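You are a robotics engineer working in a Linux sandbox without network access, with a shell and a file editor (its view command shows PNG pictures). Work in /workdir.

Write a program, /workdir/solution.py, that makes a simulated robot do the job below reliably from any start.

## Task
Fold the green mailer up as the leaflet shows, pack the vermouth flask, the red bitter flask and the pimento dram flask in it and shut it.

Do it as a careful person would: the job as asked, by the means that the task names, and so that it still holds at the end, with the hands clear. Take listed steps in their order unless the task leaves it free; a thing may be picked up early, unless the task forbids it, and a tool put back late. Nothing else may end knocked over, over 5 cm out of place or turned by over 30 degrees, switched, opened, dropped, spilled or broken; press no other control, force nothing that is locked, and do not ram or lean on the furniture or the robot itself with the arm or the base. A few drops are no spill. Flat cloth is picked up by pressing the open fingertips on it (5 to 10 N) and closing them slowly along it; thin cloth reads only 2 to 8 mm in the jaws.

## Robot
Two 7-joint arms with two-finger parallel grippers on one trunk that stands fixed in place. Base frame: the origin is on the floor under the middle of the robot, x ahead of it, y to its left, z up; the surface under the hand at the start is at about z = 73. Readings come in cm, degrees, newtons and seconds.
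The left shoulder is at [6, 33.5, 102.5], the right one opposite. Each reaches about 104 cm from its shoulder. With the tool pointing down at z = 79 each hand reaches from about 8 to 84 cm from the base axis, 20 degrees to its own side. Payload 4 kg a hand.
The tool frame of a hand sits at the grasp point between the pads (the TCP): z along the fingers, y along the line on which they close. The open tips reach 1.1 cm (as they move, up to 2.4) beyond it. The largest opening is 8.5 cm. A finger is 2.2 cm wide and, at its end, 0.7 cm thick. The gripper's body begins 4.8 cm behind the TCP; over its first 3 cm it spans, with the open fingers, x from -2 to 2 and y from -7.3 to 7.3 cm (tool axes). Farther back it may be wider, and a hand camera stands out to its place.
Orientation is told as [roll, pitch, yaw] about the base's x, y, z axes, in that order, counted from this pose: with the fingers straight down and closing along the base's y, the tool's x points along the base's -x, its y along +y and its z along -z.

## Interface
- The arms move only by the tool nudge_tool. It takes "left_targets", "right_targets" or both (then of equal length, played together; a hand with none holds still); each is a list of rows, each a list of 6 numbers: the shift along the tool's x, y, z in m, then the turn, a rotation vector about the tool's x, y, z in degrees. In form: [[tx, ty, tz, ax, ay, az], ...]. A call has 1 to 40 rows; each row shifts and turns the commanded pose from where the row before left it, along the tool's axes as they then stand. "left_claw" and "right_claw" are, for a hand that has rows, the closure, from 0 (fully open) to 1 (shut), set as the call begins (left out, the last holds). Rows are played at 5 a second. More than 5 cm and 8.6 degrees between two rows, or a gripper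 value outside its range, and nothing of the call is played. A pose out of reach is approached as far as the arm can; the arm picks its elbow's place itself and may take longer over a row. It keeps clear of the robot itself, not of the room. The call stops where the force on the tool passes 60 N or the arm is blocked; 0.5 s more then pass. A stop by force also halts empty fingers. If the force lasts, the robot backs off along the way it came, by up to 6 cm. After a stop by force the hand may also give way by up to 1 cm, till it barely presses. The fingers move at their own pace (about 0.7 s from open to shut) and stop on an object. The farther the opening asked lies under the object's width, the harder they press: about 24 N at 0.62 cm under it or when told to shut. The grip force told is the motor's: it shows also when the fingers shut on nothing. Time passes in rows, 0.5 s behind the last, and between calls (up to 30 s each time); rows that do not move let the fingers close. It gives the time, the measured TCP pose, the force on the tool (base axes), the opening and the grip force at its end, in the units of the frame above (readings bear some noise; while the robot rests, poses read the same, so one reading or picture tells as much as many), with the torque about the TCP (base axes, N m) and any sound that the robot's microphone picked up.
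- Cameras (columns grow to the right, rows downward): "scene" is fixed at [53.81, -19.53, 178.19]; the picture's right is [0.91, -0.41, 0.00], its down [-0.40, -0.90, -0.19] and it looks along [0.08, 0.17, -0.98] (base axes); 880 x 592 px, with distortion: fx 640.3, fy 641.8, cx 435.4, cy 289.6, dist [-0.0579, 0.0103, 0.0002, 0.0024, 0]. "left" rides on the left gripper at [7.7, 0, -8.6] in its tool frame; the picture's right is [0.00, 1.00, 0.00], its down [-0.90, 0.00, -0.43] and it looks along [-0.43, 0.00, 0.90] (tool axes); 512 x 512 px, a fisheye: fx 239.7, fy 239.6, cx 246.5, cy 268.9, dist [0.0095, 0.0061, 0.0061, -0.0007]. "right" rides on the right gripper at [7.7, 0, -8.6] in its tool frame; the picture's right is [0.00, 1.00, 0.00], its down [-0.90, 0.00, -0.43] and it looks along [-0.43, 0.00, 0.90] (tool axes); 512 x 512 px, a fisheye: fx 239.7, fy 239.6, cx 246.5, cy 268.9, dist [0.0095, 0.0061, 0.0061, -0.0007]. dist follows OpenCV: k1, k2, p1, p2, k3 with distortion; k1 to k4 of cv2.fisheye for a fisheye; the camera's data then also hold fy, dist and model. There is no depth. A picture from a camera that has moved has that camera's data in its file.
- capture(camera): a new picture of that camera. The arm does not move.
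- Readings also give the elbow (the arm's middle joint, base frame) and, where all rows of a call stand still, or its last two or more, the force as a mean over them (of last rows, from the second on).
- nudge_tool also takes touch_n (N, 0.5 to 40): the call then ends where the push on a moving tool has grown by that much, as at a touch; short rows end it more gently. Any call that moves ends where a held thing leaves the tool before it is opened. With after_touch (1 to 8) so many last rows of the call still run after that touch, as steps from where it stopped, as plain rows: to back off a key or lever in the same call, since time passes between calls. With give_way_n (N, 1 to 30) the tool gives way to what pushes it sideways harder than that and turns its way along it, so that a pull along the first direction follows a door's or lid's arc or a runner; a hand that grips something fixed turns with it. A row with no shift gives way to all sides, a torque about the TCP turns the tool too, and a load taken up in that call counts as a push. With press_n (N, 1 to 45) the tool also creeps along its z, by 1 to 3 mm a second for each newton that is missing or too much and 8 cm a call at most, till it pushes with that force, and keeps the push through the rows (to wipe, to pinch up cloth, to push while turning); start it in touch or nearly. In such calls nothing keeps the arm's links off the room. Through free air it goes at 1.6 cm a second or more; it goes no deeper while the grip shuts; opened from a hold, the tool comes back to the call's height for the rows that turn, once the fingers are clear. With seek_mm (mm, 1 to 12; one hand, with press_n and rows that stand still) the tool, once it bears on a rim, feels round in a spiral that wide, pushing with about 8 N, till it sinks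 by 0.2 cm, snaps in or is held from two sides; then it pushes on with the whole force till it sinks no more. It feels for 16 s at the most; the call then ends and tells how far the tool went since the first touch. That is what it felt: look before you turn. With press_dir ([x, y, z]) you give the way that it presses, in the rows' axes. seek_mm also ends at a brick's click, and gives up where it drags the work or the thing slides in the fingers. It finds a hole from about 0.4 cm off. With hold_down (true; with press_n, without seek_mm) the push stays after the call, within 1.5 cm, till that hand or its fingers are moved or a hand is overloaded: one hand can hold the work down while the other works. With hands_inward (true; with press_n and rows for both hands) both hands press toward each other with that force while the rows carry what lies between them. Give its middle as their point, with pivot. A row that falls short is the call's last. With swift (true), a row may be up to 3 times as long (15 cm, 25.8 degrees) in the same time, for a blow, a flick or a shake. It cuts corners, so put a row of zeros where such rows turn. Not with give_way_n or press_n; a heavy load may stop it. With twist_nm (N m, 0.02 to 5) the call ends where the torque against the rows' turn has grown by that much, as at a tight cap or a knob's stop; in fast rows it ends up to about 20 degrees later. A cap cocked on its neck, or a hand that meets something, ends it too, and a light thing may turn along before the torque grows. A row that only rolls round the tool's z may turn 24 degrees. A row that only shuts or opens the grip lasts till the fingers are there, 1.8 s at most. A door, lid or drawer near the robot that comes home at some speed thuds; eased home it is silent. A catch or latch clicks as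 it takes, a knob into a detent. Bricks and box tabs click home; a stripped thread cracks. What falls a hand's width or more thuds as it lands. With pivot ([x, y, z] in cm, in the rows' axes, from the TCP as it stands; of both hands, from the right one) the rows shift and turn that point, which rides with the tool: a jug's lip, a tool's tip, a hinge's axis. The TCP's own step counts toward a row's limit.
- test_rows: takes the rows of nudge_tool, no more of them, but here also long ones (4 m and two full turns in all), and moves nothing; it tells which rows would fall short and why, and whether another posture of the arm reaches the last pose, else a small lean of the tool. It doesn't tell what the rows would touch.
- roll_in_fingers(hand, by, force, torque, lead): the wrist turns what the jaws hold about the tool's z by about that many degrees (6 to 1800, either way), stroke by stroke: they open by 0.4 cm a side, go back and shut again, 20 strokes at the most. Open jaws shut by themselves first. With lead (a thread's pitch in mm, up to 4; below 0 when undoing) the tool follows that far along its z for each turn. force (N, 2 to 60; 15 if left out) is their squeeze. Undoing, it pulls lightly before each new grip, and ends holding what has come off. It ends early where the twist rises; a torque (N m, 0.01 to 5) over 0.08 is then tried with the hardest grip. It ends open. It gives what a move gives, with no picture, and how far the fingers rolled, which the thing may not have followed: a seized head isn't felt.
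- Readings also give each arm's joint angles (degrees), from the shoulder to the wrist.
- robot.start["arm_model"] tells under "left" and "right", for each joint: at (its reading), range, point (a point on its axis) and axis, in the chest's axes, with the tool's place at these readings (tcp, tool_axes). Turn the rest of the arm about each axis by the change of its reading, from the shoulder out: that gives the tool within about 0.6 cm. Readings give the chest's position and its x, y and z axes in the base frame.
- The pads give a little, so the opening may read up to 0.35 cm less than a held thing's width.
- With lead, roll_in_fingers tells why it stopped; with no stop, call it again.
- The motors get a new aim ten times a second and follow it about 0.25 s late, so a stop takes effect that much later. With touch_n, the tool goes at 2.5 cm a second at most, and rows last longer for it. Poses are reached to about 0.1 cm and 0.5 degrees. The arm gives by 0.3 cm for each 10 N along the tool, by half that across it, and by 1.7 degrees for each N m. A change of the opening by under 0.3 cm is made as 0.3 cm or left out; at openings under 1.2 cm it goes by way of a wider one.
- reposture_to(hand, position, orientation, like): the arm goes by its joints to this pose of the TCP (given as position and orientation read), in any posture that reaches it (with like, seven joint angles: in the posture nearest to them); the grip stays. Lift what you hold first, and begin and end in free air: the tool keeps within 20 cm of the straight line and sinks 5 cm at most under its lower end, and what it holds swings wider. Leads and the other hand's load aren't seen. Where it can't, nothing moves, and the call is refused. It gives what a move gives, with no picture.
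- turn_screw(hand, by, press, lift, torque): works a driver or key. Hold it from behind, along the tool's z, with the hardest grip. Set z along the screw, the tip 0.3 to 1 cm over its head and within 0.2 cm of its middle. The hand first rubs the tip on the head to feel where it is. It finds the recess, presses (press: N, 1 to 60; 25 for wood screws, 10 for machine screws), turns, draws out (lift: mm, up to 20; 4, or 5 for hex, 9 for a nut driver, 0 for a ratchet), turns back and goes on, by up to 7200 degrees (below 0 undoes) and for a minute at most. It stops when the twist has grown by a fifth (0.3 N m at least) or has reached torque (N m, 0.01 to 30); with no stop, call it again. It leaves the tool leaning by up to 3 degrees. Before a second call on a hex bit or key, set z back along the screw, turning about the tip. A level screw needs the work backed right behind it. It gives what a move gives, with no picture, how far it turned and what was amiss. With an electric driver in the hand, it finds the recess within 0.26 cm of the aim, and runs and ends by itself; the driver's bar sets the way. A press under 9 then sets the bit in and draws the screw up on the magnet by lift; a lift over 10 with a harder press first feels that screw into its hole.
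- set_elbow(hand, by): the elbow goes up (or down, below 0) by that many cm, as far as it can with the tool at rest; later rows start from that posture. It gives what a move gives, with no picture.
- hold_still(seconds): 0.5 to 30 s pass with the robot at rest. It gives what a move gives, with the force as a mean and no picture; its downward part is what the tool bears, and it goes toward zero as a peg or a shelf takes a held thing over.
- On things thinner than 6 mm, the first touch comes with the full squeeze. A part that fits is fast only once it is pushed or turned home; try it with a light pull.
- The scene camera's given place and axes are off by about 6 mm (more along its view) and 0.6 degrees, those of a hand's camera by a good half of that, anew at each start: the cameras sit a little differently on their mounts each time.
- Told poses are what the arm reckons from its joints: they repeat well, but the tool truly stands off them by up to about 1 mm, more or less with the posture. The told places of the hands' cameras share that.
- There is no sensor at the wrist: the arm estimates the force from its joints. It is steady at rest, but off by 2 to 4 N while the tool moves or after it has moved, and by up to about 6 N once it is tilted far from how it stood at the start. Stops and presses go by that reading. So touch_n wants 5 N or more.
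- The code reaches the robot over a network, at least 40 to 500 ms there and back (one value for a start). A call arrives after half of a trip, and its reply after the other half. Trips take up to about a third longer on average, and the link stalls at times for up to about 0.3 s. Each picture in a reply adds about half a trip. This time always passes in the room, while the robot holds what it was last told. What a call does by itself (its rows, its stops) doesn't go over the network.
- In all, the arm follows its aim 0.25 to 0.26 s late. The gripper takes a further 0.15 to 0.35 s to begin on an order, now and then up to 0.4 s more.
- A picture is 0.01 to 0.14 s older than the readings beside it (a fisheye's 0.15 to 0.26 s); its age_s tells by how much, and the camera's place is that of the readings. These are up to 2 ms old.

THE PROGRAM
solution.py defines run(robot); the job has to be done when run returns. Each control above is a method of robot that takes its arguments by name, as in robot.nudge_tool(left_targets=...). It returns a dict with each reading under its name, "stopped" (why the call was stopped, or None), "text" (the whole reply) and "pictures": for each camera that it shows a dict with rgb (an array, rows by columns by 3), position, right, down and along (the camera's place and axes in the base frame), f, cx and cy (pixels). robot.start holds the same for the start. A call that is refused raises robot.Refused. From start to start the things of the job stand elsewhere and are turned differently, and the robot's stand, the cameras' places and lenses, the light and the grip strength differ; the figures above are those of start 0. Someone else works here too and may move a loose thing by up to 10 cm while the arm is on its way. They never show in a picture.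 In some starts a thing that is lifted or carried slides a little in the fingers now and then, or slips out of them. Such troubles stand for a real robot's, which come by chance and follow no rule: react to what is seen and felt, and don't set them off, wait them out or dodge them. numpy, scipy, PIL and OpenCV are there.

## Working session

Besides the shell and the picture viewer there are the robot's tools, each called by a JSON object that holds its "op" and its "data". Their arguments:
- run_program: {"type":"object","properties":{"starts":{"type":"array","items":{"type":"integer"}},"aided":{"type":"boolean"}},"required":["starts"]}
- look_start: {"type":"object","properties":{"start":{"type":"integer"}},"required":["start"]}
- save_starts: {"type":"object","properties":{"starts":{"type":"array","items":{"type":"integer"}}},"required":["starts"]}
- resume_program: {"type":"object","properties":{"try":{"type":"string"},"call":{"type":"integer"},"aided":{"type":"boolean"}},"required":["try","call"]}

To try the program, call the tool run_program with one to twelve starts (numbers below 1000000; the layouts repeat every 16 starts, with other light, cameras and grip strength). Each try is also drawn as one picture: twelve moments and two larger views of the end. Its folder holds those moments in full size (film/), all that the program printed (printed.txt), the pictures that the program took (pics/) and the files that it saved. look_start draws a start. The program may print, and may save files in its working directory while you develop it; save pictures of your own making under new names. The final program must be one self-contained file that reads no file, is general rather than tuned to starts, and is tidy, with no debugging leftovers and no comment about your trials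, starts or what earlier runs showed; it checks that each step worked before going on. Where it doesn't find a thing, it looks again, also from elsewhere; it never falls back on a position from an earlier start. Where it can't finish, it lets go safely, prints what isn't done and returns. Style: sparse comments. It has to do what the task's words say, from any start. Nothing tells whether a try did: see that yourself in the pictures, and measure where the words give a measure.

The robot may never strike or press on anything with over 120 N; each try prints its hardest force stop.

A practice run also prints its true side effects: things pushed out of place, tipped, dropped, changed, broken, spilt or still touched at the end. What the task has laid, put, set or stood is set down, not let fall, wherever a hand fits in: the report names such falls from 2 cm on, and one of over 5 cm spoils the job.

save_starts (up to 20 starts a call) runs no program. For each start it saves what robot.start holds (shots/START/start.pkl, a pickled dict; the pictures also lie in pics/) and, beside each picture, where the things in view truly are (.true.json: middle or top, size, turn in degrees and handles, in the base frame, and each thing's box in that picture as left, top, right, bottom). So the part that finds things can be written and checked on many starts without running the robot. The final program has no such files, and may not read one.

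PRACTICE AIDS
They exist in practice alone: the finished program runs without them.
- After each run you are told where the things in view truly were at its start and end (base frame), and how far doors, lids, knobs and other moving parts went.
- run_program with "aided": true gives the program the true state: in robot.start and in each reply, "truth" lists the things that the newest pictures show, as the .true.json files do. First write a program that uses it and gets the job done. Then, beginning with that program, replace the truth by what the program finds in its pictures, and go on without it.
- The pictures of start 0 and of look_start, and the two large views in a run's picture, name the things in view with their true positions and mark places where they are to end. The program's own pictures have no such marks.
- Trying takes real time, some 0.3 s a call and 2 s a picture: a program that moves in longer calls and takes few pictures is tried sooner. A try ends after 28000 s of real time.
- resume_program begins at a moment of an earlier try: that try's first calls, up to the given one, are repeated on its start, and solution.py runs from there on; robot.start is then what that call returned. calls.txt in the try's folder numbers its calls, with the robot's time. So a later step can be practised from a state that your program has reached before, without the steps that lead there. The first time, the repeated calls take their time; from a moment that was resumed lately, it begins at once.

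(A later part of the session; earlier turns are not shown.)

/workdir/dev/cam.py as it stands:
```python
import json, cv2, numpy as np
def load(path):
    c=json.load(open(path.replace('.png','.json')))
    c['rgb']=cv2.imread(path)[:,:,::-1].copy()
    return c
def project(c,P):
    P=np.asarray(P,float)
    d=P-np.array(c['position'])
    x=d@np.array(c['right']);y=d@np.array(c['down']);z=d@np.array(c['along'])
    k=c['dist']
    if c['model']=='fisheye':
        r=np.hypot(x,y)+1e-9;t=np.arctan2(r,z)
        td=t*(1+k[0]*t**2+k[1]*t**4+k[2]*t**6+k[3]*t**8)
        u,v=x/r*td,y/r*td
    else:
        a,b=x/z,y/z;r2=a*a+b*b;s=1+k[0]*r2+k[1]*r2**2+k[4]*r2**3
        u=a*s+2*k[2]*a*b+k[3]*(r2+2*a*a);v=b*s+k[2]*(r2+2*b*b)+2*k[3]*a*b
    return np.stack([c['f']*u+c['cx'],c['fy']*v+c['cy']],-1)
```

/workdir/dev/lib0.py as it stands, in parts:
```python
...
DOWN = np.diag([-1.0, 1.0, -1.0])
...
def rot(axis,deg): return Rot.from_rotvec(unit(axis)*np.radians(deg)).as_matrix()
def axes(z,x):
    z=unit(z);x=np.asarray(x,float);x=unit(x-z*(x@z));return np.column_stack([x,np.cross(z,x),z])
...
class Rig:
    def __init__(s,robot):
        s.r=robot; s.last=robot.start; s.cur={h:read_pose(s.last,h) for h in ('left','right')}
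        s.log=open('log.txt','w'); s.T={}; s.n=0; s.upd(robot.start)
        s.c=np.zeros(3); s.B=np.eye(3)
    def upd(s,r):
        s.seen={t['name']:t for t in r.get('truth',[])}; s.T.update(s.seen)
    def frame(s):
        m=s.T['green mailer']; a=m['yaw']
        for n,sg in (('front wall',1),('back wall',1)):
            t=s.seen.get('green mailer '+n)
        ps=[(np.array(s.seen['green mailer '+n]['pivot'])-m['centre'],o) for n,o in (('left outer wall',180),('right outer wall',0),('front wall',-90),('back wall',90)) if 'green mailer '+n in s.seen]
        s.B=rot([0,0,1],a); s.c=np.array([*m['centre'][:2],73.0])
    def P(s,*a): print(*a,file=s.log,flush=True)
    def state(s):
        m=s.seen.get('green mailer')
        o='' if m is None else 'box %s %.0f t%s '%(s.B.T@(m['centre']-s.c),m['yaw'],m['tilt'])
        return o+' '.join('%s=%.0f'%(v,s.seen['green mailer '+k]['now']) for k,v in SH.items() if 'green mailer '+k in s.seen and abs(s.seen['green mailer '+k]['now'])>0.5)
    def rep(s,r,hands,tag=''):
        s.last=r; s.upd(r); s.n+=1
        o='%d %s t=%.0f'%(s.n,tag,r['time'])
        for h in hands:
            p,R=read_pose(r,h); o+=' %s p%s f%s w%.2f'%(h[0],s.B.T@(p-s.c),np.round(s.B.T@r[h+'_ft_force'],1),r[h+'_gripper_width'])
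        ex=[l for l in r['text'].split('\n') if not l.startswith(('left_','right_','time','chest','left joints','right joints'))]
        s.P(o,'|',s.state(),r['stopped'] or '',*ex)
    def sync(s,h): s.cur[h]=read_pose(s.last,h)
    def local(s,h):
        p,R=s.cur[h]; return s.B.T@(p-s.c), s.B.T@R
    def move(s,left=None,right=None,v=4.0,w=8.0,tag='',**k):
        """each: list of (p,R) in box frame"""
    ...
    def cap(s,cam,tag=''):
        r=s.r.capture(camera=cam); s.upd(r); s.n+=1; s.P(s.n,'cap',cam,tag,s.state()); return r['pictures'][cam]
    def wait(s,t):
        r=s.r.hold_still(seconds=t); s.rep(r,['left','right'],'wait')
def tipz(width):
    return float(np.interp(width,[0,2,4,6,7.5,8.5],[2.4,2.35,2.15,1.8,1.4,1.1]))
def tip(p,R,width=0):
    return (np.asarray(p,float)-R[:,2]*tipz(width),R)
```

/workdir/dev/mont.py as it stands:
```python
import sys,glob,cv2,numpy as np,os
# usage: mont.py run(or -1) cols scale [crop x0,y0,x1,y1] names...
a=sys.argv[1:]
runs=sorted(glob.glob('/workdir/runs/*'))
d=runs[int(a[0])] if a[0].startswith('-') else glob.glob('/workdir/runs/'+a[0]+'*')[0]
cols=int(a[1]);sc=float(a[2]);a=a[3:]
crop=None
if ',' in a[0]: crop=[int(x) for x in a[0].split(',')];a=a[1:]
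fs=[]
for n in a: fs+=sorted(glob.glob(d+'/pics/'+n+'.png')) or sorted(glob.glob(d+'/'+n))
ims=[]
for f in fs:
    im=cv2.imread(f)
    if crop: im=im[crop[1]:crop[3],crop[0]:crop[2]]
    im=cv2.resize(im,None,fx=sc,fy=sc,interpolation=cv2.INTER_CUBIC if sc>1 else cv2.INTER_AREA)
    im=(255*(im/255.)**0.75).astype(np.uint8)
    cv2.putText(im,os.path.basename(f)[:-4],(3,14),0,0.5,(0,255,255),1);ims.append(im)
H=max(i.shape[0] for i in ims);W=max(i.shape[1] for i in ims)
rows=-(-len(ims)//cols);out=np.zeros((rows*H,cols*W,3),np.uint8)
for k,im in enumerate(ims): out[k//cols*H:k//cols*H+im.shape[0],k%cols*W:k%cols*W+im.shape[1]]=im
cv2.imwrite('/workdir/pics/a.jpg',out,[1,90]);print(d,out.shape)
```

View /workdir/pics/a.jpg

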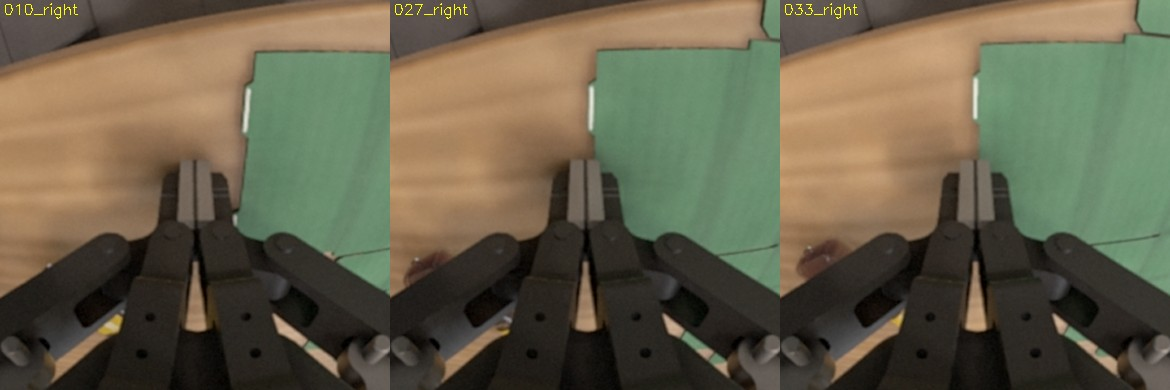

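```bash
cd /workdir; python3 - <<'EOF'
s=open('dev/lib0.py').read()
s=s.replace("""s.P(o,'|',s.state(),r['stopped'] or '',*ex)""","""st=r['stopped'] or ''
        if 'as much as was asked' in st: st='TOUCH'
        s.P(o,'|',s.state(),st,*[e for e in ex if not e.startswith('stopped')])""")
s=s.replace("""o='' if m is None else 'box %s %.0f t%s '%(s.B.T@(m['centre']-s.c),m['yaw'],m['tilt'])""","""o='' if m is None else 'box %.1f,%.1f,%.1f %.0f t%s '%(*(s.B.T@(m['centre']-s.c)),m['yaw'],m['tilt'])
        if o==getattr(s,'lo',0): o=''
        else: s.lo=o""")
s=s.replace("""o+=' %s p%s f%s w%.2f'%(h[0],s.B.T@(p-s.c),np.round(s.B.T@r[h+'_ft_force'],1),r[h+'_gripper_width'])""","""o+=' %s %.2f,%.2f,%.2f f%.0f,%.0f,%.0f w%.1f'%(h[0],*(s.B.T@(p-s.c)),*(s.B.T@r[h+'_ft_force']),r[h+'_gripper_width'])""")
s=s.replace("[2.4,2.35,2.15,1.8,1.4,1.1]","[2.3,2.25,2.1,1.8,1.4,1.1]")
open('dev/lib0.py','w').write(s)
EOF
cat > dev/e2.py <<'EOF'
def test(g,name,edge,out,L,R,off,claw,pen=0.5):
    # off: tool-frame point that should lead; edge: 2d point; out: outward dir
    g.P('==',name)
    e=np.array([*edge,0.]);o=np.array([*out,0.]);Z=np.array([0,0,1.])
    T=lambda q:(q-R@off,R)
    g.move(right=[T(e+o*0.8+Z*6),T(e+o*0.8+Z*1.0)],right_claw=claw)
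    g.move(right=[T(e+o*0.8-Z*0.6)],touch_n=5,v=0.1,tag='table')
    g.move(right=[g.local('right')]*5,press_n=5,press_dir=list(R.T@-Z))
    p,_=g.local('right');z=(p+R@off)[2]
    g.P('z of lead',z)
    for d in (0.1,-0.15,-pen):
        g.move(right=[T(e+o*d+Z*z)]*3,v=0.2)
    g.cap('right')
    for h in (0.3,0.8,1.6):
        g.move(right=[T(e+o*(-pen-h*h/2/L)+Z*(z+h))]*3,v=0.2)
    g.cap('right')
    g.move(right=[T(e+o*1.0+Z*(z+h)),T(e+o*1.0+Z*6)],v=1)
def run(robot):
    g=Rig(robot); g.frame()
    RL=axes([0.35,0,-1],[0,-1,0])
    RR=axes([0,0,-1],[0,-1,0])
    g.move(left=[tip([-4,0,15],RL)],right=[tip([24,0,15],RR)],left_claw=1,right_claw=1)
    g.move(left=[tip([-4,0,1.0],RL)])
    g.move(left=[tip([-4,0,-0.6],RL)],touch_n=5,v=0.1,tag='base')
    g.move(left=[g.local('left')]*5,press_n=25,hold_down=True)
    test(g,'A thin side',(21.55,0),(1,0),11.7,RR,np.array([0,0.7,2.3]),1)
    test(g,'D scoop 12',(15.1,8.3),(1,0),5.6,rot([0,1,0],12)@RR,np.array([0,-2,2.1]),0.53)
    test(g,'C tilt 30',(13.45,18.6),(1,0),4.75,rot([0,1,0],30)@RR,np.array([0,0.7,2.3]),1)
    test(g,'B wide side',(4,28),(0,1),5.1,RR,np.array([1.1,0,2.3]),1)
EOF
cat dev/lib0.py dev/e2.py > solution.py
```

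```text
(no output)
```

{"op": "run_program", "data": {"starts": [15], "aided": true}}

```text
start 15: the program ran to its end; ended at 87 s after 52 calls; force stops 0; side effects: kit box is still touched; picture: runs/004_start15/film.png
truly, at the start (base frame, cm): green mailer middle [35.5, 15.2, 73.1], turned -101.0 degrees; vermouth flask middle [49.9, -30.6, 74.1], turned 149.0 degrees; green mailer inside top [35.9, 15.1, 73.3], turned -101.0 degrees; red bitter flask middle [35.5, -25.7, 74.1], turned 79.0 degrees; pimento dram flask middle [39.6, -14.8, 74.1], turned -65.0 degrees; green mailer back wall middle [44.0, 13.5, 73.1], turned to -0.0 degrees (shut 90.0, open 0.0); green mailer lid middle [52.3, 11.8, 73.1], turned to -0.0 degrees (shut 90.0, open 0.0); green mailer right back ear middle [41.5, 1.7, 73.1], turned to 0.0 degrees (shut 90.0, open 0.0); green mailer right lid wing middle [50.4, 1.3, 73.1], turned to 0.0 degrees (shut 90.0, open 0.0); green mailer left back ear middle [46.2, 25.4, 73.1], turned to 0.0 degrees (shut 90.0, open 0.0); green mailer right outer wall middle [33.1, 2.8, 73.1], turned to -0.0 degrees (shut 90.0, open 0.0); green mailer left lid wing middle [54.6, 22.3, 73.1], turned to 0.0 degrees (shut 90.0, open 0.0); green mailer tuck flap middle [60.3, 10.2, 73.1], turned to -0.0 degrees (shut 90.0, open 0.0); green mailer right wall top middle [32.5, -0.2, 73.1], turned to 0.0 degrees (shut 90.0, open 0.0); green mailer left outer wall middle [38.0, 27.5, 73.1], turned to -0.0 degrees (shut 90.0, open 0.0); green mailer front wall middle [27.1, 16.9, 73.1], turned to 0.0 degrees (shut 90.0, open 0.0)
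truly, at the end (base frame, cm): green mailer middle [35.5, 15.1, 73.1], turned -101.0 degrees; vermouth flask middle [49.9, -30.6, 74.1], turned 149.0 degrees; green mailer inside top [35.9, 15.0, 73.3], turned -101.0 degrees; red bitter flask middle [35.5, -25.7, 74.1], turned 79.0 degrees; pimento dram flask middle [39.6, -14.8, 74.1], turned -65.0 degrees; green mailer left outer wall middle [38.0, 27.5, 73.1], turned to 0.0 degrees (shut 90.0, open 0.0); green mailer tuck flap middle [60.3, 10.1, 73.2], turned to -0.0 degrees (shut 90.0, open 0.0); green mailer back wall middle [44.0, 13.4, 73.1], turned to -0.0 degrees (shut 90.0, open 0.0); green mailer front wall middle [27.1, 16.8, 73.1], turned to 0.0 degrees (shut 90.0, open 0.0); green mailer left wall top middle [38.6, 30.5, 73.1], turned to -0.0 degrees (shut 90.0, open 0.0); green mailer left back ear middle [46.3, 25.3, 73.1], turned to 0.0 degrees (shut 90.0, open 0.0); green mailer left front ear middle [29.6, 28.7, 73.1], turned to 0.0 degrees (shut 90.0, open 0.0); green mailer left inner wall middle [39.2, 33.5, 73.1], turned to -0.0 degrees (shut 90.0, open 0.0); green mailer lid middle [52.3, 11.7, 73.2], turned to 0.1 degrees (shut 90.0, open 0.0); green mailer right lid wing middle [50.4, 1.2, 73.2], turned to -0.0 degrees (shut 90.0, open 0.0); green mailer right outer wall middle [33.0, 2.8, 73.2], turned to 0.2 degrees (shut 90.0, open 0.0)
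truly, parts that move: green mailer back wall turns from 90 (shut) to 0 (open) degrees: -0 at the start, -0 to 1.6 on the way, -0 at the end; green mailer lid turns from 90 (shut) to 0 (open) degrees: -0 at the start, -0 to 1.8 on the way, 0.1 at the end; green mailer right back ear turns from 90 (shut) to 0 (open) degrees: 0 at the start, 0 to 13 on the way, 0.1 at the end; green mailer right lid wing turns from 90 (shut) to 0 (open) degrees: 0 at the start, 0 to 0 on the way, -0 at the end; green mailer left back ear turns from 90 (shut) to 0 (open) degrees: 0 at the start, 0 to 0 on the way, 0 at the end; green mailer right outer wall turns from 90 (shut) to 0 (open) degrees: -0 at the start, -0 to 3.7 on the way, 0.2 at the end; green mailer left lid wing turns from 90 (shut) to 0 (open) degrees: 0 at the start, 0 to 0 on the way, 0 at the end; green mailer tuck flap turns from 90 (shut) to 0 (open) degrees: -0 at the start, -0 to -0 on the way, -0 at the end
```

```bash
cd /workdir; d=$(ls -d runs/* | tail -1); cat $d/log.txt; python3 dev/mont.py -1 4 1.1 100,180,400,480 '0[0-9][1-9]_right' '0[1-9]0_right'
```

```text
1  t=2 l -4.68,-0.02,17.14 f-1,-0,-1 w0.0 r 24.00,-0.02,17.29 f-0,1,-1 w0.0 | box 0.0,0.0,0.1 -101 t0  
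2  t=4 l -4.74,-0.05,3.21 f1,-0,0 w0.0 |  
3 base t=7 l -4.71,0.00,2.64 f-0,0,1 w0.0 |  TOUCH
4  t=9 l -4.70,-0.02,2.53 f-6,-3,23 w0.0 |  
== A thin side
5  t=10 r 23.01,-0.07,3.31 f0,0,-2 w0.0 |  
6 table t=13 r 23.06,-0.04,2.36 f0,0,0 w0.0 |  TOUCH
7  t=15 r 23.03,-0.00,2.36 f-0,0,5 w0.0 |  
z of lead 0.05999999999999961
8  t=17 r 22.55,-0.01,2.36 f4,-1,6 w0.0 |  
9  t=19 r 22.24,-0.01,2.33 f4,-1,5 w0.0 |  
10  t=20 r 21.98,-0.01,2.33 f6,1,4 w0.0 |  
11 cap right  
12  t=22 r 21.96,0.00,2.40 f4,0,-2 w0.0 |  
13  t=24 r 21.92,0.00,2.90 f3,-0,-2 w0.0 | ro=2 rt=1 ri=1 
14  t=26 r 21.83,-0.00,3.68 f5,-0,-0 w0.0 | ro=4 rt=3 ri=3 
15 cap right  ro=4 rt=3 ri=3
16  t=28 r 23.21,-0.04,8.14 f1,-0,-1 w0.0 | rt=1 ri=1 
== D scoop 12
17  t=30 r 14.32,8.30,3.25 f1,-1,-0 w4.0 | rt=1 ri=1 
18 table t=33 r 14.27,8.26,2.64 f2,1,-0 w4.0 | rt=1 ri=1 TOUCH
19  t=35 r 14.26,8.31,2.63 f3,1,4 w4.0 | rt=1 ri=1 
z of lead 0.16006665682348498
20  t=37 r 13.87,8.37,2.65 f4,-0,5 w4.0 | rt=1 ri=1 
21  t=38 r 13.64,8.42,2.63 f5,0,6 w4.0 | rt=1 ri=1 
22  t=40 r 13.49,8.41,2.64 f7,1,6 w4.1 | rt=1 ri=1 
23 cap right  rt=1 ri=1
24  t=42 r 13.49,8.41,2.65 f6,1,-1 w4.0 | rt=1 ri=1 
25  t=43 r 13.46,8.42,3.14 f7,0,-1 w4.0 | rbe=5 rt=1 ri=1 
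26  t=46 r 13.32,8.41,3.85 f8,0,-1 w4.1 | rbe=13 rt=1 ri=1 
27 cap right  rbe=13 rt=1 ri=1
28  t=48 r 14.61,8.35,8.32 f-0,-1,1 w4.0 | rt=1 ri=1 
== C tilt 30
29  t=50 r 16.00,18.56,2.34 f2,-1,0 w0.0 | box 0.1,0.0,0.1 -101 t0  
30 table t=52 r 16.02,18.58,2.22 f2,-0,1 w0.0 |  TOUCH
31  t=54 r 16.01,18.62,2.21 f4,-1,5 w0.0 |  
z of lead 0.5681415712957847
32  t=55 r 15.50,18.70,2.22 f5,-1,6 w0.0 |  
33  t=57 r 15.27,18.69,2.22 f7,-0,6 w0.0 |  
34  t=58 r 14.91,18.65,2.22 f7,-1,7 w0.0 |  
35 cap right  
36  t=60 r 14.76,18.62,2.25 f2,-1,1 w0.0 |  
37  t=62 r 14.69,18.57,2.72 f2,0,-1 w0.0 |  
38  t=64 r 14.45,18.59,3.52 f3,-1,1 w0.0 |  
39 cap right  
40  t=67 r 16.19,18.62,7.39 f2,0,0 w0.0 |  
== B wide side
41  t=69 r 3.98,29.93,2.98 f1,-1,-1 w0.0 |  
42 table t=72 r 4.02,29.93,2.30 f2,0,-1 w0.0 |  TOUCH
43  t=74 r 4.02,29.94,2.30 f4,-2,5 w0.0 |  
z of lead -2.6645352591003757e-15
44  t=76 r 4.01,29.56,2.31 f1,2,4 w0.0 |  
45  t=78 r 4.03,29.29,2.32 f1,4,4 w0.0 |  
46  t=79 r 4.04,28.96,2.32 f0,5,5 w0.0 |  
47 cap right  
48  t=81 r 4.02,28.86,2.32 f1,2,3 w0.0 |  
49  t=83 r 4.05,28.80,2.59 f-1,4,-1 w0.0 |  
50  t=85 r 4.06,28.75,3.44 f1,3,-1 w0.0 | B=2 L=2 
51 cap right  B=2 L=2
52  t=87 r 4.03,30.07,7.85 f1,-2,-2 w0.0 |  
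/workdir/runs/004_start15 (660, 1320, 3)
```

View /workdir/pics/a.jpg

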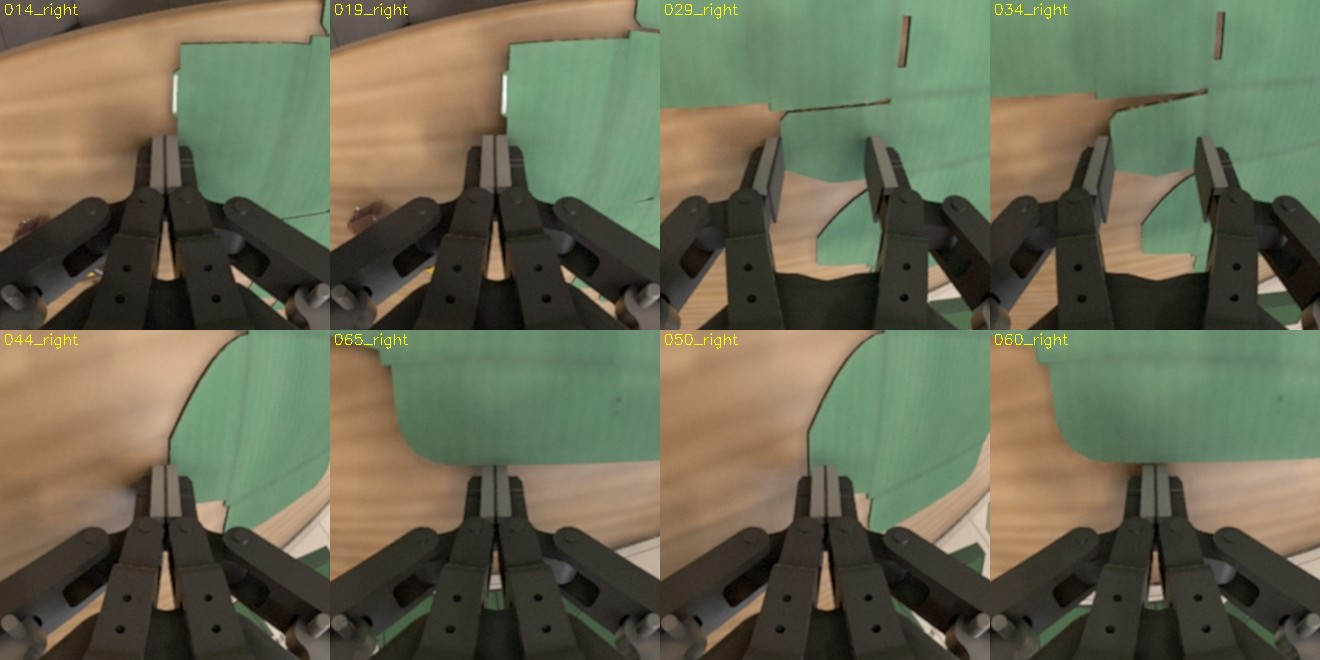

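```bash
cd /workdir; cat > dev/e3.py <<'EOF'
Z=np.array([0,0,1.])
def run(robot):
    g=Rig(robot); g.frame()
    RL=axes([0.5,0,-1],[0,-1,0])
    RR=axes([0,0,-1],[0,-1,0])
    g.move(left=[tip([-7.5,3,15],RL)],right=[tip([20,8,15],RR)],left_claw=1,right_claw=1)
    g.move(left=[tip([-7.5,3,1.0],RL)])
    g.move(left=[tip([-7.5,3,0.5],RL)]*5,press_n=25,hold_down=True)
    def fold(name,hinge,out,L,R,off,amaxs):
        g.P('==',name)
        h=np.array([*hinge,0.]);o=np.array([*out,0.])
        T=lambda x,z:(h+o*x+Z*z-R@off,R)
        g.move(right=[T(L+0.8,8),T(L+0.8,0.5)])
        g.move(right=[T(L+0.8,0.0),T(L+0.8,-0.05),T(L-0.5,-0.05),T(L-0.5,-0.05)],v=0.4)
        def arc(a):
            r=np.radians(a)
            if a<=90: return T(L*np.cos(r)-np.interp(a,[0,40,90],[0.5,0.4,-0.15]),L*np.sin(r)-np.interp(a,[0,35,90],[0,0,1.5]))
            return T((L-1.5)*np.cos(r)+0.15*np.sin(r),0.15+(L-1.5)*np.sin(r)-0.15*np.cos(r))
        a0=0
        for am in amaxs:
            g.move(right=[arc(a) for a in np.arange(a0,am+1,7.5)],tag='to %d'%am)
            if am<=90:
                g.move(right=[T(L+0.5,(L*np.sin(np.radians(am))-1.5)*0.5)],v=1,tag='rel'); a0=am-15
            else:
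                g.move(right=[arc(a) for a in np.arange(am,89,-15)]+[T(L,2)],v=2,tag='rel'); a0=90
        g.wait(5)
        g.move(right=[T(L+1,9)])
        g.cap('scene')
    fold('rbe',(9.5,8.0),(1,0),5.6,RR,np.array([0,0.65,2.3]),[60,90,120,150,172.5])
    g.move(right=[tip([15,-12,12],RR)])
    fold('F',(6,-5.9),(0,-1),5.5,RR,np.array([-1.1,0,2.3]),[60,90,120,150,172.5])
    g.wait(20)
EOF
cat dev/lib0.py dev/e3.py > solution.py
```

```text
(no output)
```

{"op": "run_program", "data": {"starts": [15], "aided": true}}

```text
start 15: the program ran to its end; ended at 102 s after 35 calls; force stops 0; side effects: kit box is still touched; picture: runs/005_start15/film.png
truly, at the start (base frame, cm): green mailer middle [35.5, 15.2, 73.1], turned -101.0 degrees; vermouth flask middle [49.9, -30.6, 74.1], turned 149.0 degrees; green mailer inside top [35.9, 15.1, 73.3], turned -101.0 degrees; red bitter flask middle [35.5, -25.7, 74.1], turned 79.0 degrees; pimento dram flask middle [39.6, -14.8, 74.1], turned -65.0 degrees; green mailer back wall middle [44.0, 13.5, 73.1], turned to -0.0 degrees (shut 90.0, open 0.0); green mailer lid middle [52.3, 11.8, 73.1], turned to -0.0 degrees (shut 90.0, open 0.0); green mailer right back ear middle [41.5, 1.7, 73.1], turned to 0.0 degrees (shut 90.0, open 0.0); green mailer right lid wing middle [50.4, 1.3, 73.1], turned to 0.0 degrees (shut 90.0, open 0.0); green mailer left back ear middle [46.2, 25.4, 73.1], turned to 0.0 degrees (shut 90.0, open 0.0); green mailer right outer wall middle [33.1, 2.8, 73.1], turned to -0.0 degrees (shut 90.0, open 0.0); green mailer left lid wing middle [54.6, 22.3, 73.1], turned to 0.0 degrees (shut 90.0, open 0.0); green mailer tuck flap middle [60.3, 10.2, 73.1],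 turned to -0.0 degrees (shut 90.0, open 0.0); green mailer right wall top middle [32.5, -0.2, 73.1], turned to 0.0 degrees (shut 90.0, open 0.0); green mailer left outer wall middle [38.0, 27.5, 73.1], turned to -0.0 degrees (shut 90.0, open 0.0); green mailer front wall middle [27.1, 16.9, 73.1], turned to 0.0 degrees (shut 90.0, open 0.0)
truly, at the end (base frame, cm): green mailer middle [35.8, 14.8, 73.1], turned -100.0 degrees; vermouth flask middle [49.9, -30.6, 74.1], turned 149.0 degrees; green mailer inside top [36.2, 14.7, 73.3], turned -100.0 degrees; red bitter flask middle [35.5, -25.7, 74.1], turned 79.0 degrees; pimento dram flask middle [39.6, -14.8, 74.1], turned -65.0 degrees; green mailer left outer wall middle [38.0, 27.2, 73.2], turned to 0.0 degrees (shut 90.0, open 0.0); green mailer left back ear middle [46.3, 25.2, 73.2], turned to 0.0 degrees (shut 90.0, open 0.0); green mailer left wall top middle [38.5, 30.3, 73.2], turned to -0.0 degrees (shut 90.0, open 0.0); green mailer back wall middle [44.3, 13.3, 73.1], turned to 0.0 degrees (shut 90.0, open 0.0); green mailer left inner wall middle [39.1, 33.2, 73.2], turned to -0.0 degrees (shut 90.0, open 0.0); green mailer left front ear middle [29.5, 28.2, 73.2], turned to 0.0 degrees (shut 90.0, open 0.0); green mailer front wall middle [27.3, 16.3, 73.2], turned to 1.0 degrees (shut 90.0, open 0.0); green mailer right front ear middle [25.2, 4.4, 73.2], turned to 0.0 degrees (shut 90.0, open 0.0); green mailer left lid wing middle [54.7, 22.3, 73.2], turned to 0.0 degrees (shut 90.0, open 0.0); green mailer lid middle [52.6, 11.8, 73.2], turned to -0.0 degrees (shut 90.0, open 0.0); green mailer right outer wall middle [33.5, 2.4, 73.2], turned to 0.0 degrees (shut 90.0, open 0.0)
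truly, parts that move: green mailer back wall turns from 90 (shut) to 0 (open) degrees: -0 at the start, -0 to -0 on the way, 0 at the end; green mailer lid turns from 90 (shut) to 0 (open) degrees: -0 at the start, -0 to -0 on the way, -0 at the end; green mailer right back ear turns from 90 (shut) to 0 (open) degrees: 0 at the start, 0 to 56.5 on the way, 19.8 at the end; green mailer right lid wing turns from 90 (shut) to 0 (open) degrees: 0 at the start, 0 to 0 on the way, 0 at the end; green mailer left back ear turns from 90 (shut) to 0 (open) degrees: 0 at the start, 0 to 0 on the way, 0 at the end; green mailer right outer wall turns from 90 (shut) to 0 (open) degrees: -0 at the start, -0 to -0 on the way, 0 at the end; green mailer left lid wing turns from 90 (shut) to 0 (open) degrees: 0 at the start, 0 to 0 on the way, 0 at the end; green mailer tuck flap turns from 90 (shut) to 0 (open) degrees: -0 at the start, -0 to -0 on the way, -0 at the end
```

```bash
cd /workdir; d=$(ls -d runs/* | tail -1); cat $d/log.txt; python3 dev/mont.py -1 2 1.5 150,150,600,480 '0[0-9][1-9]_scene' '0[1-9]0_scene'
```

```text
1  t=2 l -8.46,2.95,17.01 f0,-0,-1 w0.0 r 19.96,7.96,17.28 f-0,1,-0 w0.0 | box 0.0,0.0,0.1 -101 t0  
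2  t=4 l -8.49,2.95,3.01 f0,-0,-0 w0.0 |  
3  t=6 l -8.45,2.96,2.46 f-9,-4,24 w0.0 |  
== rbe
4  t=7 r 16.49,7.95,2.82 f-0,1,1 w0.0 |  
5  t=10 r 15.61,7.94,2.34 f8,-1,3 w0.0 |  
6 to 60 t=12 r 13.13,7.95,6.84 f9,-2,8 w0.0 | rbe=56 
7 rel t=15 r 16.29,8.05,3.96 f1,-0,-1 w0.0 | box 0.1,0.0,0.1 -101 t0 rbe=26 
8 to 90 t=17 r 10.32,8.00,6.40 f0,-1,0 w0.0 | rbe=26 
9 rel t=19 r 16.30,8.11,4.37 f0,-1,-1 w0.0 | rbe=24 
10 to 120 t=22 r 8.29,8.03,6.02 f1,-0,-1 w0.0 | rbe=24 
11 rel t=24 r 15.80,8.01,4.32 f1,-1,-0 w0.0 | rbe=20 
12 to 150 t=26 r 6.69,8.04,4.59 f2,-1,-2 w0.0 | rbe=20 
13 rel t=29 r 15.80,8.05,4.33 f1,-1,-0 w0.0 | rbe=20 
14 to 172 t=32 r 6.18,8.05,3.09 f1,-0,0 w0.0 | rbe=20 
15 rel t=35 r 15.83,8.08,4.24 f1,-1,-1 w0.0 | rbe=20 
16 wait t=41 l -8.33,3.02,2.46 f-7,-3,23 w0.0 r 15.83,8.07,4.28 f1,0,-2 w0.0 | rbe=20 
17  t=42 r 16.88,8.06,11.26 f2,1,-1 w0.0 | rbe=20 
18 cap scene  rbe=20
19  t=44 r 15.07,-12.02,14.28 f1,-0,-1 w0.0 |  
== F
20  t=46 r 6.10,-13.29,2.76 f2,-1,-2 w0.0 |  
21  t=49 r 6.19,-12.30,2.20 f2,-7,2 w0.0 | box 0.2,0.1,0.1 -101 t0  
22 to 60 t=51 r 6.05,-9.48,6.40 f0,0,-2 w0.0 | box 0.2,0.4,0.1 -100 t0 F=1 
23 rel t=53 r 6.05,-12.92,3.90 f1,0,1 w0.0 | F=1 
24 to 90 t=56 r 6.09,-7.11,6.29 f1,-1,-0 w0.0 | F=1 
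25 rel t=58 r 6.04,-13.05,4.30 f2,1,-0 w0.0 | F=1 
26 to 120 t=60 r 6.07,-5.16,6.02 f-0,-1,-1 w0.0 | F=1 
27 rel t=62 r 6.10,-12.52,4.23 f1,-1,-2 w0.0 | F=1 
28 to 150 t=65 r 6.04,-3.58,4.61 f1,-1,0 w0.0 | F=1 
29 rel t=68 r 6.10,-12.51,4.29 f1,-0,-0 w0.0 | F=1 
30 to 172 t=71 r 6.14,-3.01,3.12 f1,0,1 w0.0 | F=1 rbe=20 
31 rel t=74 r 6.07,-12.53,4.27 f1,0,0 w0.0 | F=1 
32 wait t=79 l -8.19,3.13,2.43 f-5,-3,26 w0.0 r 6.06,-12.52,4.31 f0,1,0 w0.0 | box 0.3,0.4,0.1 -100 t0 F=1 
33  t=81 r 6.13,-13.49,11.35 f1,-0,0 w0.0 | F=1 
34 cap scene  F=1
35 wait t=102 l -8.16,3.13,2.45 f-4,-2,26 w0.0 r 6.11,-13.52,11.27 f1,-0,-0 w0.0 | F=1 
/workdir/runs/005_start15 (495, 1350, 3)
```

View /workdir/pics/a.jpg

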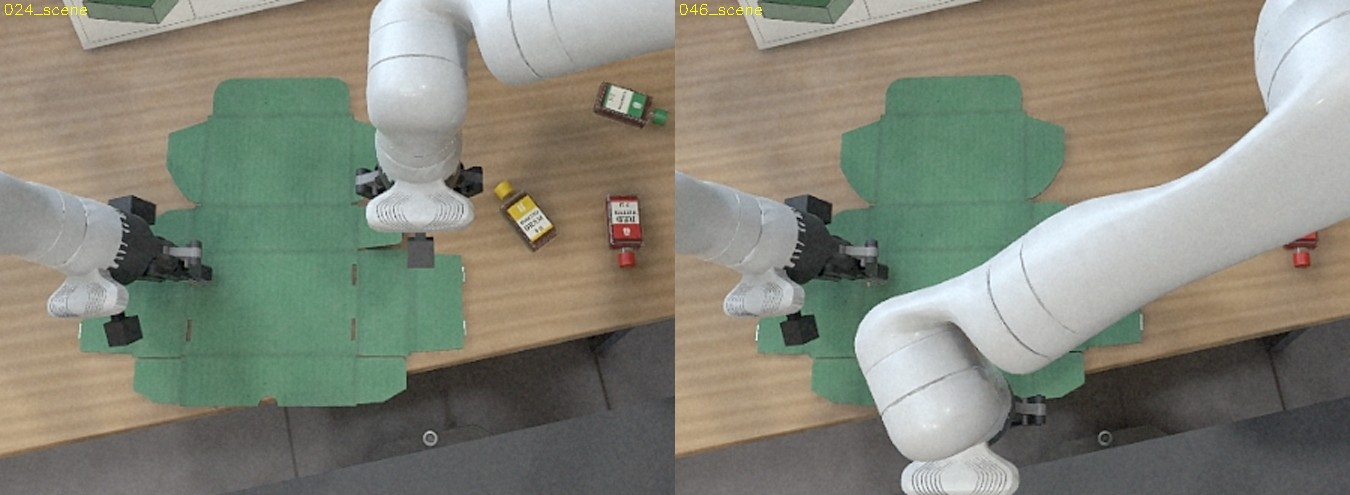

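```bash
cd /workdir; cat > dev/e4.py <<'EOF'
Z=np.array([0,0,1.])
def run(robot):
    g=Rig(robot); g.frame()
    RL=axes([0.35,0,-1],[0,-1,0])
    RR=axes([0,0,-1],[0,-1,0])
    g.move(left=[tip([-7.0,3,15],RL)],right=[tip([7,-14,15],RR)],left_claw=1,right_claw=1)
    g.move(left=[tip([-7.0,3,1.0],RL)])
    g.move(left=[tip([-7.0,3,0.5],RL)]*5,press_n=20,hold_down=True)
    g.cap('right')
    def fold(name,hinge,out,L,R0,off,amaxs,z0):
        g.P('==',name)
        h=np.array([*hinge,0.]);o=np.array([*out,0.]);ax=np.cross(o,Z)
        def T(x,z,t=0):
            R=rot(ax,-t)@R0
            return (h+o*x+Z*z-R@off,R)
        def arc(a,r,t):
            a=np.radians(a)
            return T(r*np.cos(a)+0.15*np.sin(a),0.15+r*np.sin(a)-0.15*np.cos(a),t)
        g.move(right=[T(L+0.8,8),T(L+0.8,0.5)])
        if z0<-0.5:
            g.move(right=[T(L+0.8,-1.0,30),T(L-0.4,-1.0,30),T(L-0.4,0,30)],v=0.7)
            g.move(right=[arc(a,L-0.4,30) for a in (10,20,30)],tag='30')
            g.move(right=[arc(a,L-0.4,30) for a in (40,50,60)],tag='60')
        else:
            g.move(right=[T(L+0.8,0.0),T(L+0.8,-0.05),T(L-0.4,-0.05),T(L-0.4,-0.05)],v=0.4)
            g.move(right=[arc(a,L-0.4,a/2) for a in range(5,61,5)],tag='60')
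        g.move(right=[arc(60,L-1.5,30)],v=0.4,tag='in')
        a0=60
        for am in amaxs:
            tl=lambda a:np.interp(a,[0,60,120],[30,30,0])
            if am>a0: g.move(right=[arc(a,L-1.5,tl(a)) for a in np.arange(a0,am+1,7.5)],tag='to %d'%am)
            a0=max(am-60,22.5) if am<150 else 75
            g.move(right=[arc(a,L-1.5,tl(a)) for a in np.arange(am,a0-1,-15)],tag='rel')
        g.wait(5)
        g.move(right=[T(L+1,3),T(L+1,9)])
    fold('F',(6.5,-5.9),(0,-1),5.5,axes([0,0,-1],[0,-1,0]),np.array([-1.1,0,2.3]),[60,90,105,120,135,150,172.5],-1)
    g.cap('right')
    g.move(right=[tip([16,8,12],RR)])
    g.cap('right')
    fold('rbe',(9.5,8.0),(1,0),5.6,RR,np.array([0,0.65,2.3]),[90,120,150,172.5],0)
    g.cap('scene')
    g.wait(20)
EOF
cat dev/lib0.py dev/e4.py > solution.py
```

```text
(no output)
```

{"op": "run_program", "data": {"starts": [15], "aided": true}}

```text
start 15: the program ran to its end; ended at 117 s after 43 calls; force stops 0; side effects: kit box is still touched; picture: runs/006_start15/film.png
truly, at the start (base frame, cm): green mailer middle [35.5, 15.2, 73.1], turned -101.0 degrees; vermouth flask middle [49.9, -30.6, 74.1], turned 149.0 degrees; green mailer inside top [35.9, 15.1, 73.3], turned -101.0 degrees; red bitter flask middle [35.5, -25.7, 74.1], turned 79.0 degrees; pimento dram flask middle [39.6, -14.8, 74.1], turned -65.0 degrees; green mailer back wall middle [44.0, 13.5, 73.1], turned to -0.0 degrees (shut 90.0, open 0.0); green mailer lid middle [52.3, 11.8, 73.1], turned to -0.0 degrees (shut 90.0, open 0.0); green mailer right back ear middle [41.5, 1.7, 73.1], turned to 0.0 degrees (shut 90.0, open 0.0); green mailer right lid wing middle [50.4, 1.3, 73.1], turned to 0.0 degrees (shut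 90.0, open 0.0); green mailer left back ear middle [46.2, 25.4, 73.1], turned to 0.0 degrees (shut 90.0, open 0.0); green mailer right outer wall middle [33.1, 2.8, 73.1], turned to -0.0 degrees (shut 90.0, open 0.0); green mailer left lid wing middle [54.6, 22.3, 73.1], turned to 0.0 degrees (shut 90.0, open 0.0); green mailer tuck flap middle [60.3, 10.2, 73.1], turned to -0.0 degrees (shut 90.0, open 0.0); green mailer right wall top middle [32.5, -0.2, 73.1], turned to 0.0 degrees (shut 90.0, open 0.0); green mailer left outer wall middle [38.0, 27.5, 73.1], turned to -0.0 degrees (shut 90.0, open 0.0); green mailer front wall middle [27.1, 16.9, 73.1], turned to 0.0 degrees (shut 90.0, open 0.0)
truly, at the end (base frame, cm): green mailer middle [35.9, 15.1, 73.1], turned -99.0 degrees; vermouth flask middle [49.9, -30.6, 74.1], turned 149.0 degrees; green mailer inside top [36.3, 15.1, 73.3], turned -99.0 degrees; red bitter flask middle [35.5, -25.7, 74.1], turned 79.0 degrees; pimento dram flask middle [39.6, -14.8, 74.1], turned -65.0 degrees; green mailer left outer wall middle [37.9, 27.6, 73.2], turned to 0.0 degrees (shut 90.0, open 0.0); green mailer left back ear middle [46.2, 25.7, 73.2], turned to 0.0 degrees (shut 90.0, open 0.0); green mailer left wall top middle [38.4, 30.6, 73.2], turned to -0.0 degrees (shut 90.0, open 0.0); green mailer back wall middle [44.4, 13.8, 73.1], turned to -0.0 degrees (shut 90.0, open 0.0); green mailer right back ear middle [42.8, 4.4, 75.8], turned to 89.6 degrees (shut 90.0, open 0.0); green mailer left inner wall middle [38.9, 33.6, 73.2], turned to -0.0 degrees (shut 90.0, open 0.0); green mailer left front ear middle [29.4, 28.4, 73.2], turned to 0.0 degrees (shut 90.0, open 0.0); green mailer right wall top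 middle [33.3, -0.3, 73.2], turned to -0.0 degrees (shut 90.0, open 0.0); green mailer right inner wall middle [32.9, -3.3, 73.2], turned to -0.0 degrees (shut 90.0, open 0.0); green mailer right outer wall middle [33.8, 2.7, 73.2], turned to 0.0 degrees (shut 90.0, open 0.0); green mailer front wall middle [27.4, 16.5, 73.2], turned to 0.0 degrees (shut 90.0, open 0.0)
truly, parts that move: green mailer back wall turns from 90 (shut) to 0 (open) degrees: -0 at the start, -0 to -0 on the way, -0 at the end; green mailer lid turns from 90 (shut) to 0 (open) degrees: -0 at the start, -0 to -0 on the way, 0 at the end; green mailer right back ear turns from 90 (shut) to 0 (open) degrees: 0 at the start, 0 to 172 on the way, 89.6 at the end; green mailer right lid wing turns from 90 (shut) to 0 (open) degrees: 0 at the start, 0 to 0 on the way, 0 at the end; green mailer left back ear turns from 90 (shut) to 0 (open) degrees: 0 at the start, 0 to 0 on the way, 0 at the end; green mailer right outer wall turns from 90 (shut) to 0 (open) degrees: -0 at the start, -0 to -0 on the way, 0 at the end; green mailer left lid wing turns from 90 (shut) to 0 (open) degrees: 0 at the start, 0 to 0 on the way, 0 at the end; green mailer tuck flap turns from 90 (shut) to 0 (open) degrees: -0 at the start, -0 to -0 on the way, -0 at the end
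```

```bash
cd /workdir; d=$(ls -d runs/* | tail -1); cat $d/log.txt
```

```text
1  t=4 l -7.78,2.96,17.21 f1,0,-1 w0.0 r 6.96,-14.02,17.33 f1,-1,-1 w0.0 | box 0.0,0.0,0.1 -101 t0  
2  t=5 l -7.75,2.93,3.20 f1,0,1 w0.0 |  
3  t=7 l -7.67,2.95,2.56 f-5,-3,18 w0.0 |  
4 cap right  
== F
5  t=9 r 6.45,-13.33,2.81 f0,1,-0 w0.0 |  
6  t=11 r 6.50,-13.13,1.37 f3,-1,-4 w0.0 | box 0.1,0.1,0.1 -101 t0 F=4 
7 30 t=12 r 6.51,-12.46,4.08 f-0,0,-2 w0.0 | box 0.1,0.3,0.1 -100 t0  
8 60 t=14 r 6.53,-10.67,6.02 f2,1,-1 w0.0 |  
9 in t=15 r 6.44,-10.13,5.03 f3,-1,0 w0.0 |  
10 rel t=17 r 6.42,-11.56,3.47 f2,-1,-0 w0.0 |  
11 to 90 t=20 r 6.47,-7.68,6.07 f1,0,-2 w0.0 |  
12 rel t=21 r 6.48,-11.57,3.44 f-0,-0,1 w0.0 |  
13 to 105 t=24 r 6.49,-6.38,6.14 f1,-1,-1 w0.0 |  
14 rel t=26 r 6.47,-10.86,4.34 f3,0,-1 w0.0 | box 0.2,0.4,0.1 -100 t0  
15 to 120 t=29 r 6.43,-5.13,5.97 f0,0,-1 w0.0 |  
16 rel t=31 r 6.50,-10.16,4.92 f2,-1,-0 w0.0 |  
17 to 135 t=34 r 6.45,-4.26,5.33 f1,-1,-1 w0.0 |  
18 rel t=36 r 6.55,-8.95,5.63 f1,1,1 w0.0 |  
19 to 150 t=39 r 6.51,-3.57,4.50 f0,1,-0 w0.0 |  
20 rel t=41 r 6.45,-8.87,5.64 f1,-0,-2 w0.0 |  
21 to 172 t=44 r 6.52,-3.03,3.00 f2,1,-2 w0.0 |  
22 rel t=47 r 6.47,-8.33,5.85 f2,-0,-1 w0.0 |  
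23 wait t=52 l -7.53,3.06,2.53 f-3,-1,19 w0.0 r 6.48,-8.33,5.83 f2,-0,-1 w0.0 |  
24  t=54 r 6.51,-13.49,11.28 f2,1,1 w0.0 |  
25 cap right  
26  t=57 r 15.96,7.92,14.20 f1,-0,-1 w0.0 |  
27 cap right  
== rbe
28  t=60 r 16.46,8.02,2.70 f1,-0,-1 w0.0 |  
29  t=62 r 15.64,8.06,2.32 f7,-2,4 w0.0 |  
30 60 t=65 r 13.97,8.07,6.18 f3,1,0 w0.0 | rbe=60 
31 in t=67 r 13.72,8.06,6.14 f15,-3,23 w0.0 | rbe=62 
32 to 90 t=68 r 10.47,8.03,7.10 f3,-2,15 w0.0 | rbe=95 
33 rel t=70 r 15.78,8.24,3.95 f20,3,11 w0.0 | box 0.0,0.3,0.1 -99 t0 rbe=29 
34 to 120 t=74 r 8.27,8.07,5.88 f1,-0,-2 w0.0 | box -0.1,0.4,0.1 -99 t0 rbe=118 
35 rel t=76 r 13.36,8.06,5.26 f1,-0,0 w0.0 | rbe=64 
36 to 150 t=79 r 6.58,8.00,4.59 f3,0,-1 w0.0 | rbe=148 
37 rel t=82 r 12.11,8.04,5.90 f2,-1,2 w0.0 | rbe=78 
38 to 172 t=85 r 6.05,8.04,3.11 f1,-1,2 w0.0 | rbe=172 
39 rel t=87 r 11.48,8.00,6.09 f0,0,-2 w0.0 | rbe=90 
40 wait t=93 l -7.75,3.06,2.53 f-6,-1,19 w0.0 r 11.50,8.02,6.10 f1,0,0 w0.0 | rbe=90 
41  t=96 r 16.71,8.07,11.16 f-0,0,-2 w0.0 | rbe=90 
42 cap scene  rbe=90
43 wait t=117 l -7.68,3.05,2.53 f-6,-1,19 w0.0 r 16.72,8.07,11.17 f-0,0,-2 w0.0 | box 0.0,0.4,0.1 -99 t0 rbe=90 
```

```bash
cd /workdir
python3 - <<'EOF'
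import os
for gl in ('egl','osmesa'):
    print(gl, os.system(f"MUJOCO_GL={gl} python3 -c \"import mujoco;print(mujoco.__version__);m=mujoco.MjModel.from_xml_string('<mujoco/>');mujoco.Renderer(m,64,64)\" 2>&1 | tail -1"))
s=open('dev/lib0.py').read()
s=s.replace("s.last=r; s.upd(r); s.n+=1\n","s.last=r; s.upd(r); s.n+=1\n        pickle.dump({k:v for k,v in r.items() if k!='pictures'},s.pk); s.pk.flush()\n")
s=s.replace("s.log=open('log.txt','w');","s.log=open('log.txt','w'); s.pk=open('replies.pkl','wb');")
open('dev/lib0.py','w').write(s)
EOF
cat > dev/e5.py <<'EOF'
Z=np.array([0,0,1.])
def run(robot):
    g=Rig(robot)
    # silhouettes of the right gripper, seen by the left camera (base frame)
    RR=DOWN
    RC=axes([0,-np.cos(0.3),-np.sin(0.3)],[0,0,1])
    RC=axes([0,-1,0],[0,0,1])@rot([0,1,0],25.5)
    cam=np.array([42,14,104.])
    pl=cam-RC@np.array([7.7,0,-8.6])
    g.move(left=[([42,25,104],rot(Z,90)@DOWN),(pl,RC)],right=[([42,-10,94],DOWN),([42,-10,94],DOWN)],right_claw=1,left_claw=0)
    g.cap('left')
    g.move(right=[([42,-10,94],rot(Z,90)@DOWN)]);g.cap('left')
    g.move(right=[([42,-2,100],rot(Z,90)@DOWN)]);g.cap('left')
    g.move(right=[([42,-2,100],rot(Z,90)@DOWN)]*5,right_claw=0);g.cap('left')
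    g.move(left=[([42,25,104],rot(Z,90)@DOWN)],right=[([35,-5,100],rot(Z,90)@DOWN)],right_claw=1)
    g.cap('scene');g.frame()
    RL=rot([0,1,0],-35)@axes([0,0,-1],[1,0,0])
    RR=rot([0,1,0],15)@axes([0,0,-1],[1,0,0])
    offL=np.array([-1.1,0,1.1])
    PL=lambda z:(np.array([-4.5,4.6,z])-RL@offL,RL)
    g.move(left=[PL(10),PL(0.9)],right=[tip([4,-13,10],RR),tip([4,-13,2],RR)])
    g.move(left=[PL(0.5)]*5,press_n=35,press_dir=list(RL.T@-Z),hold_down=True)
    g.cap('left')
    L=5.5;h=np.array([3,-5.9,0]);o=np.array([0,-1.,0])
    sg=np.sign((RR.T@-o)[1]);off=np.array([1.1,0.6*sg,2.3])
    T=lambda x,z:(h+o*x+Z*z-RR@off,RR)
    def arc(a,r,dz=0):
        a=np.radians(a);return T(r*np.cos(a)+0.15*np.sin(a),0.15+r*np.sin(a)-0.15*np.cos(a)-dz)
    g.move(right=[T(L+0.8,0.5),T(L+0.8,0.0),T(L+0.8,-0.05),T(L-0.6,-0.05),T(L-0.6,-0.05)],v=0.4)
    for a0 in (0,20):
        g.move(right=[arc(a,L-0.6) for a in range(a0+4,a0+21,4)],tag='lift')
    g.cap('right')
    g.move(right=[T(L+1,3),T(L+1,0.2)],tag='rel')
    g.cap('scene')
    def push(a):
        if a<=90: return arc(a,L-0.3,min(1.5,L*np.sin(np.radians(a))-0.5))
        return arc(a,L-1.7)
    for am in (60,90,120,150,175):
        a0=g.T['green mailer front wall']['now']
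        g.move(right=[push(a) for a in np.linspace(a0-3,am,int((am-a0)/8)+2)]+[push(am)]*3,tag='to %d'%am)
        if am in(90,175): g.cap('left')
        g.move(right=[push(a) for a in np.linspace(am,am*0.35,8)],tag='rel')
    g.move(right=[T(L+1,3),T(L+1,9)])
    g.cap('scene')
EOF
cat dev/lib0.py dev/e5.py > solution.py
```

```text
AttributeError: 'NoneType' object has no attribute 'eglQueryString'
AttributeError: 'NoneType' object has no attribute 'glGetError'
egl 0
osmesa 0
```

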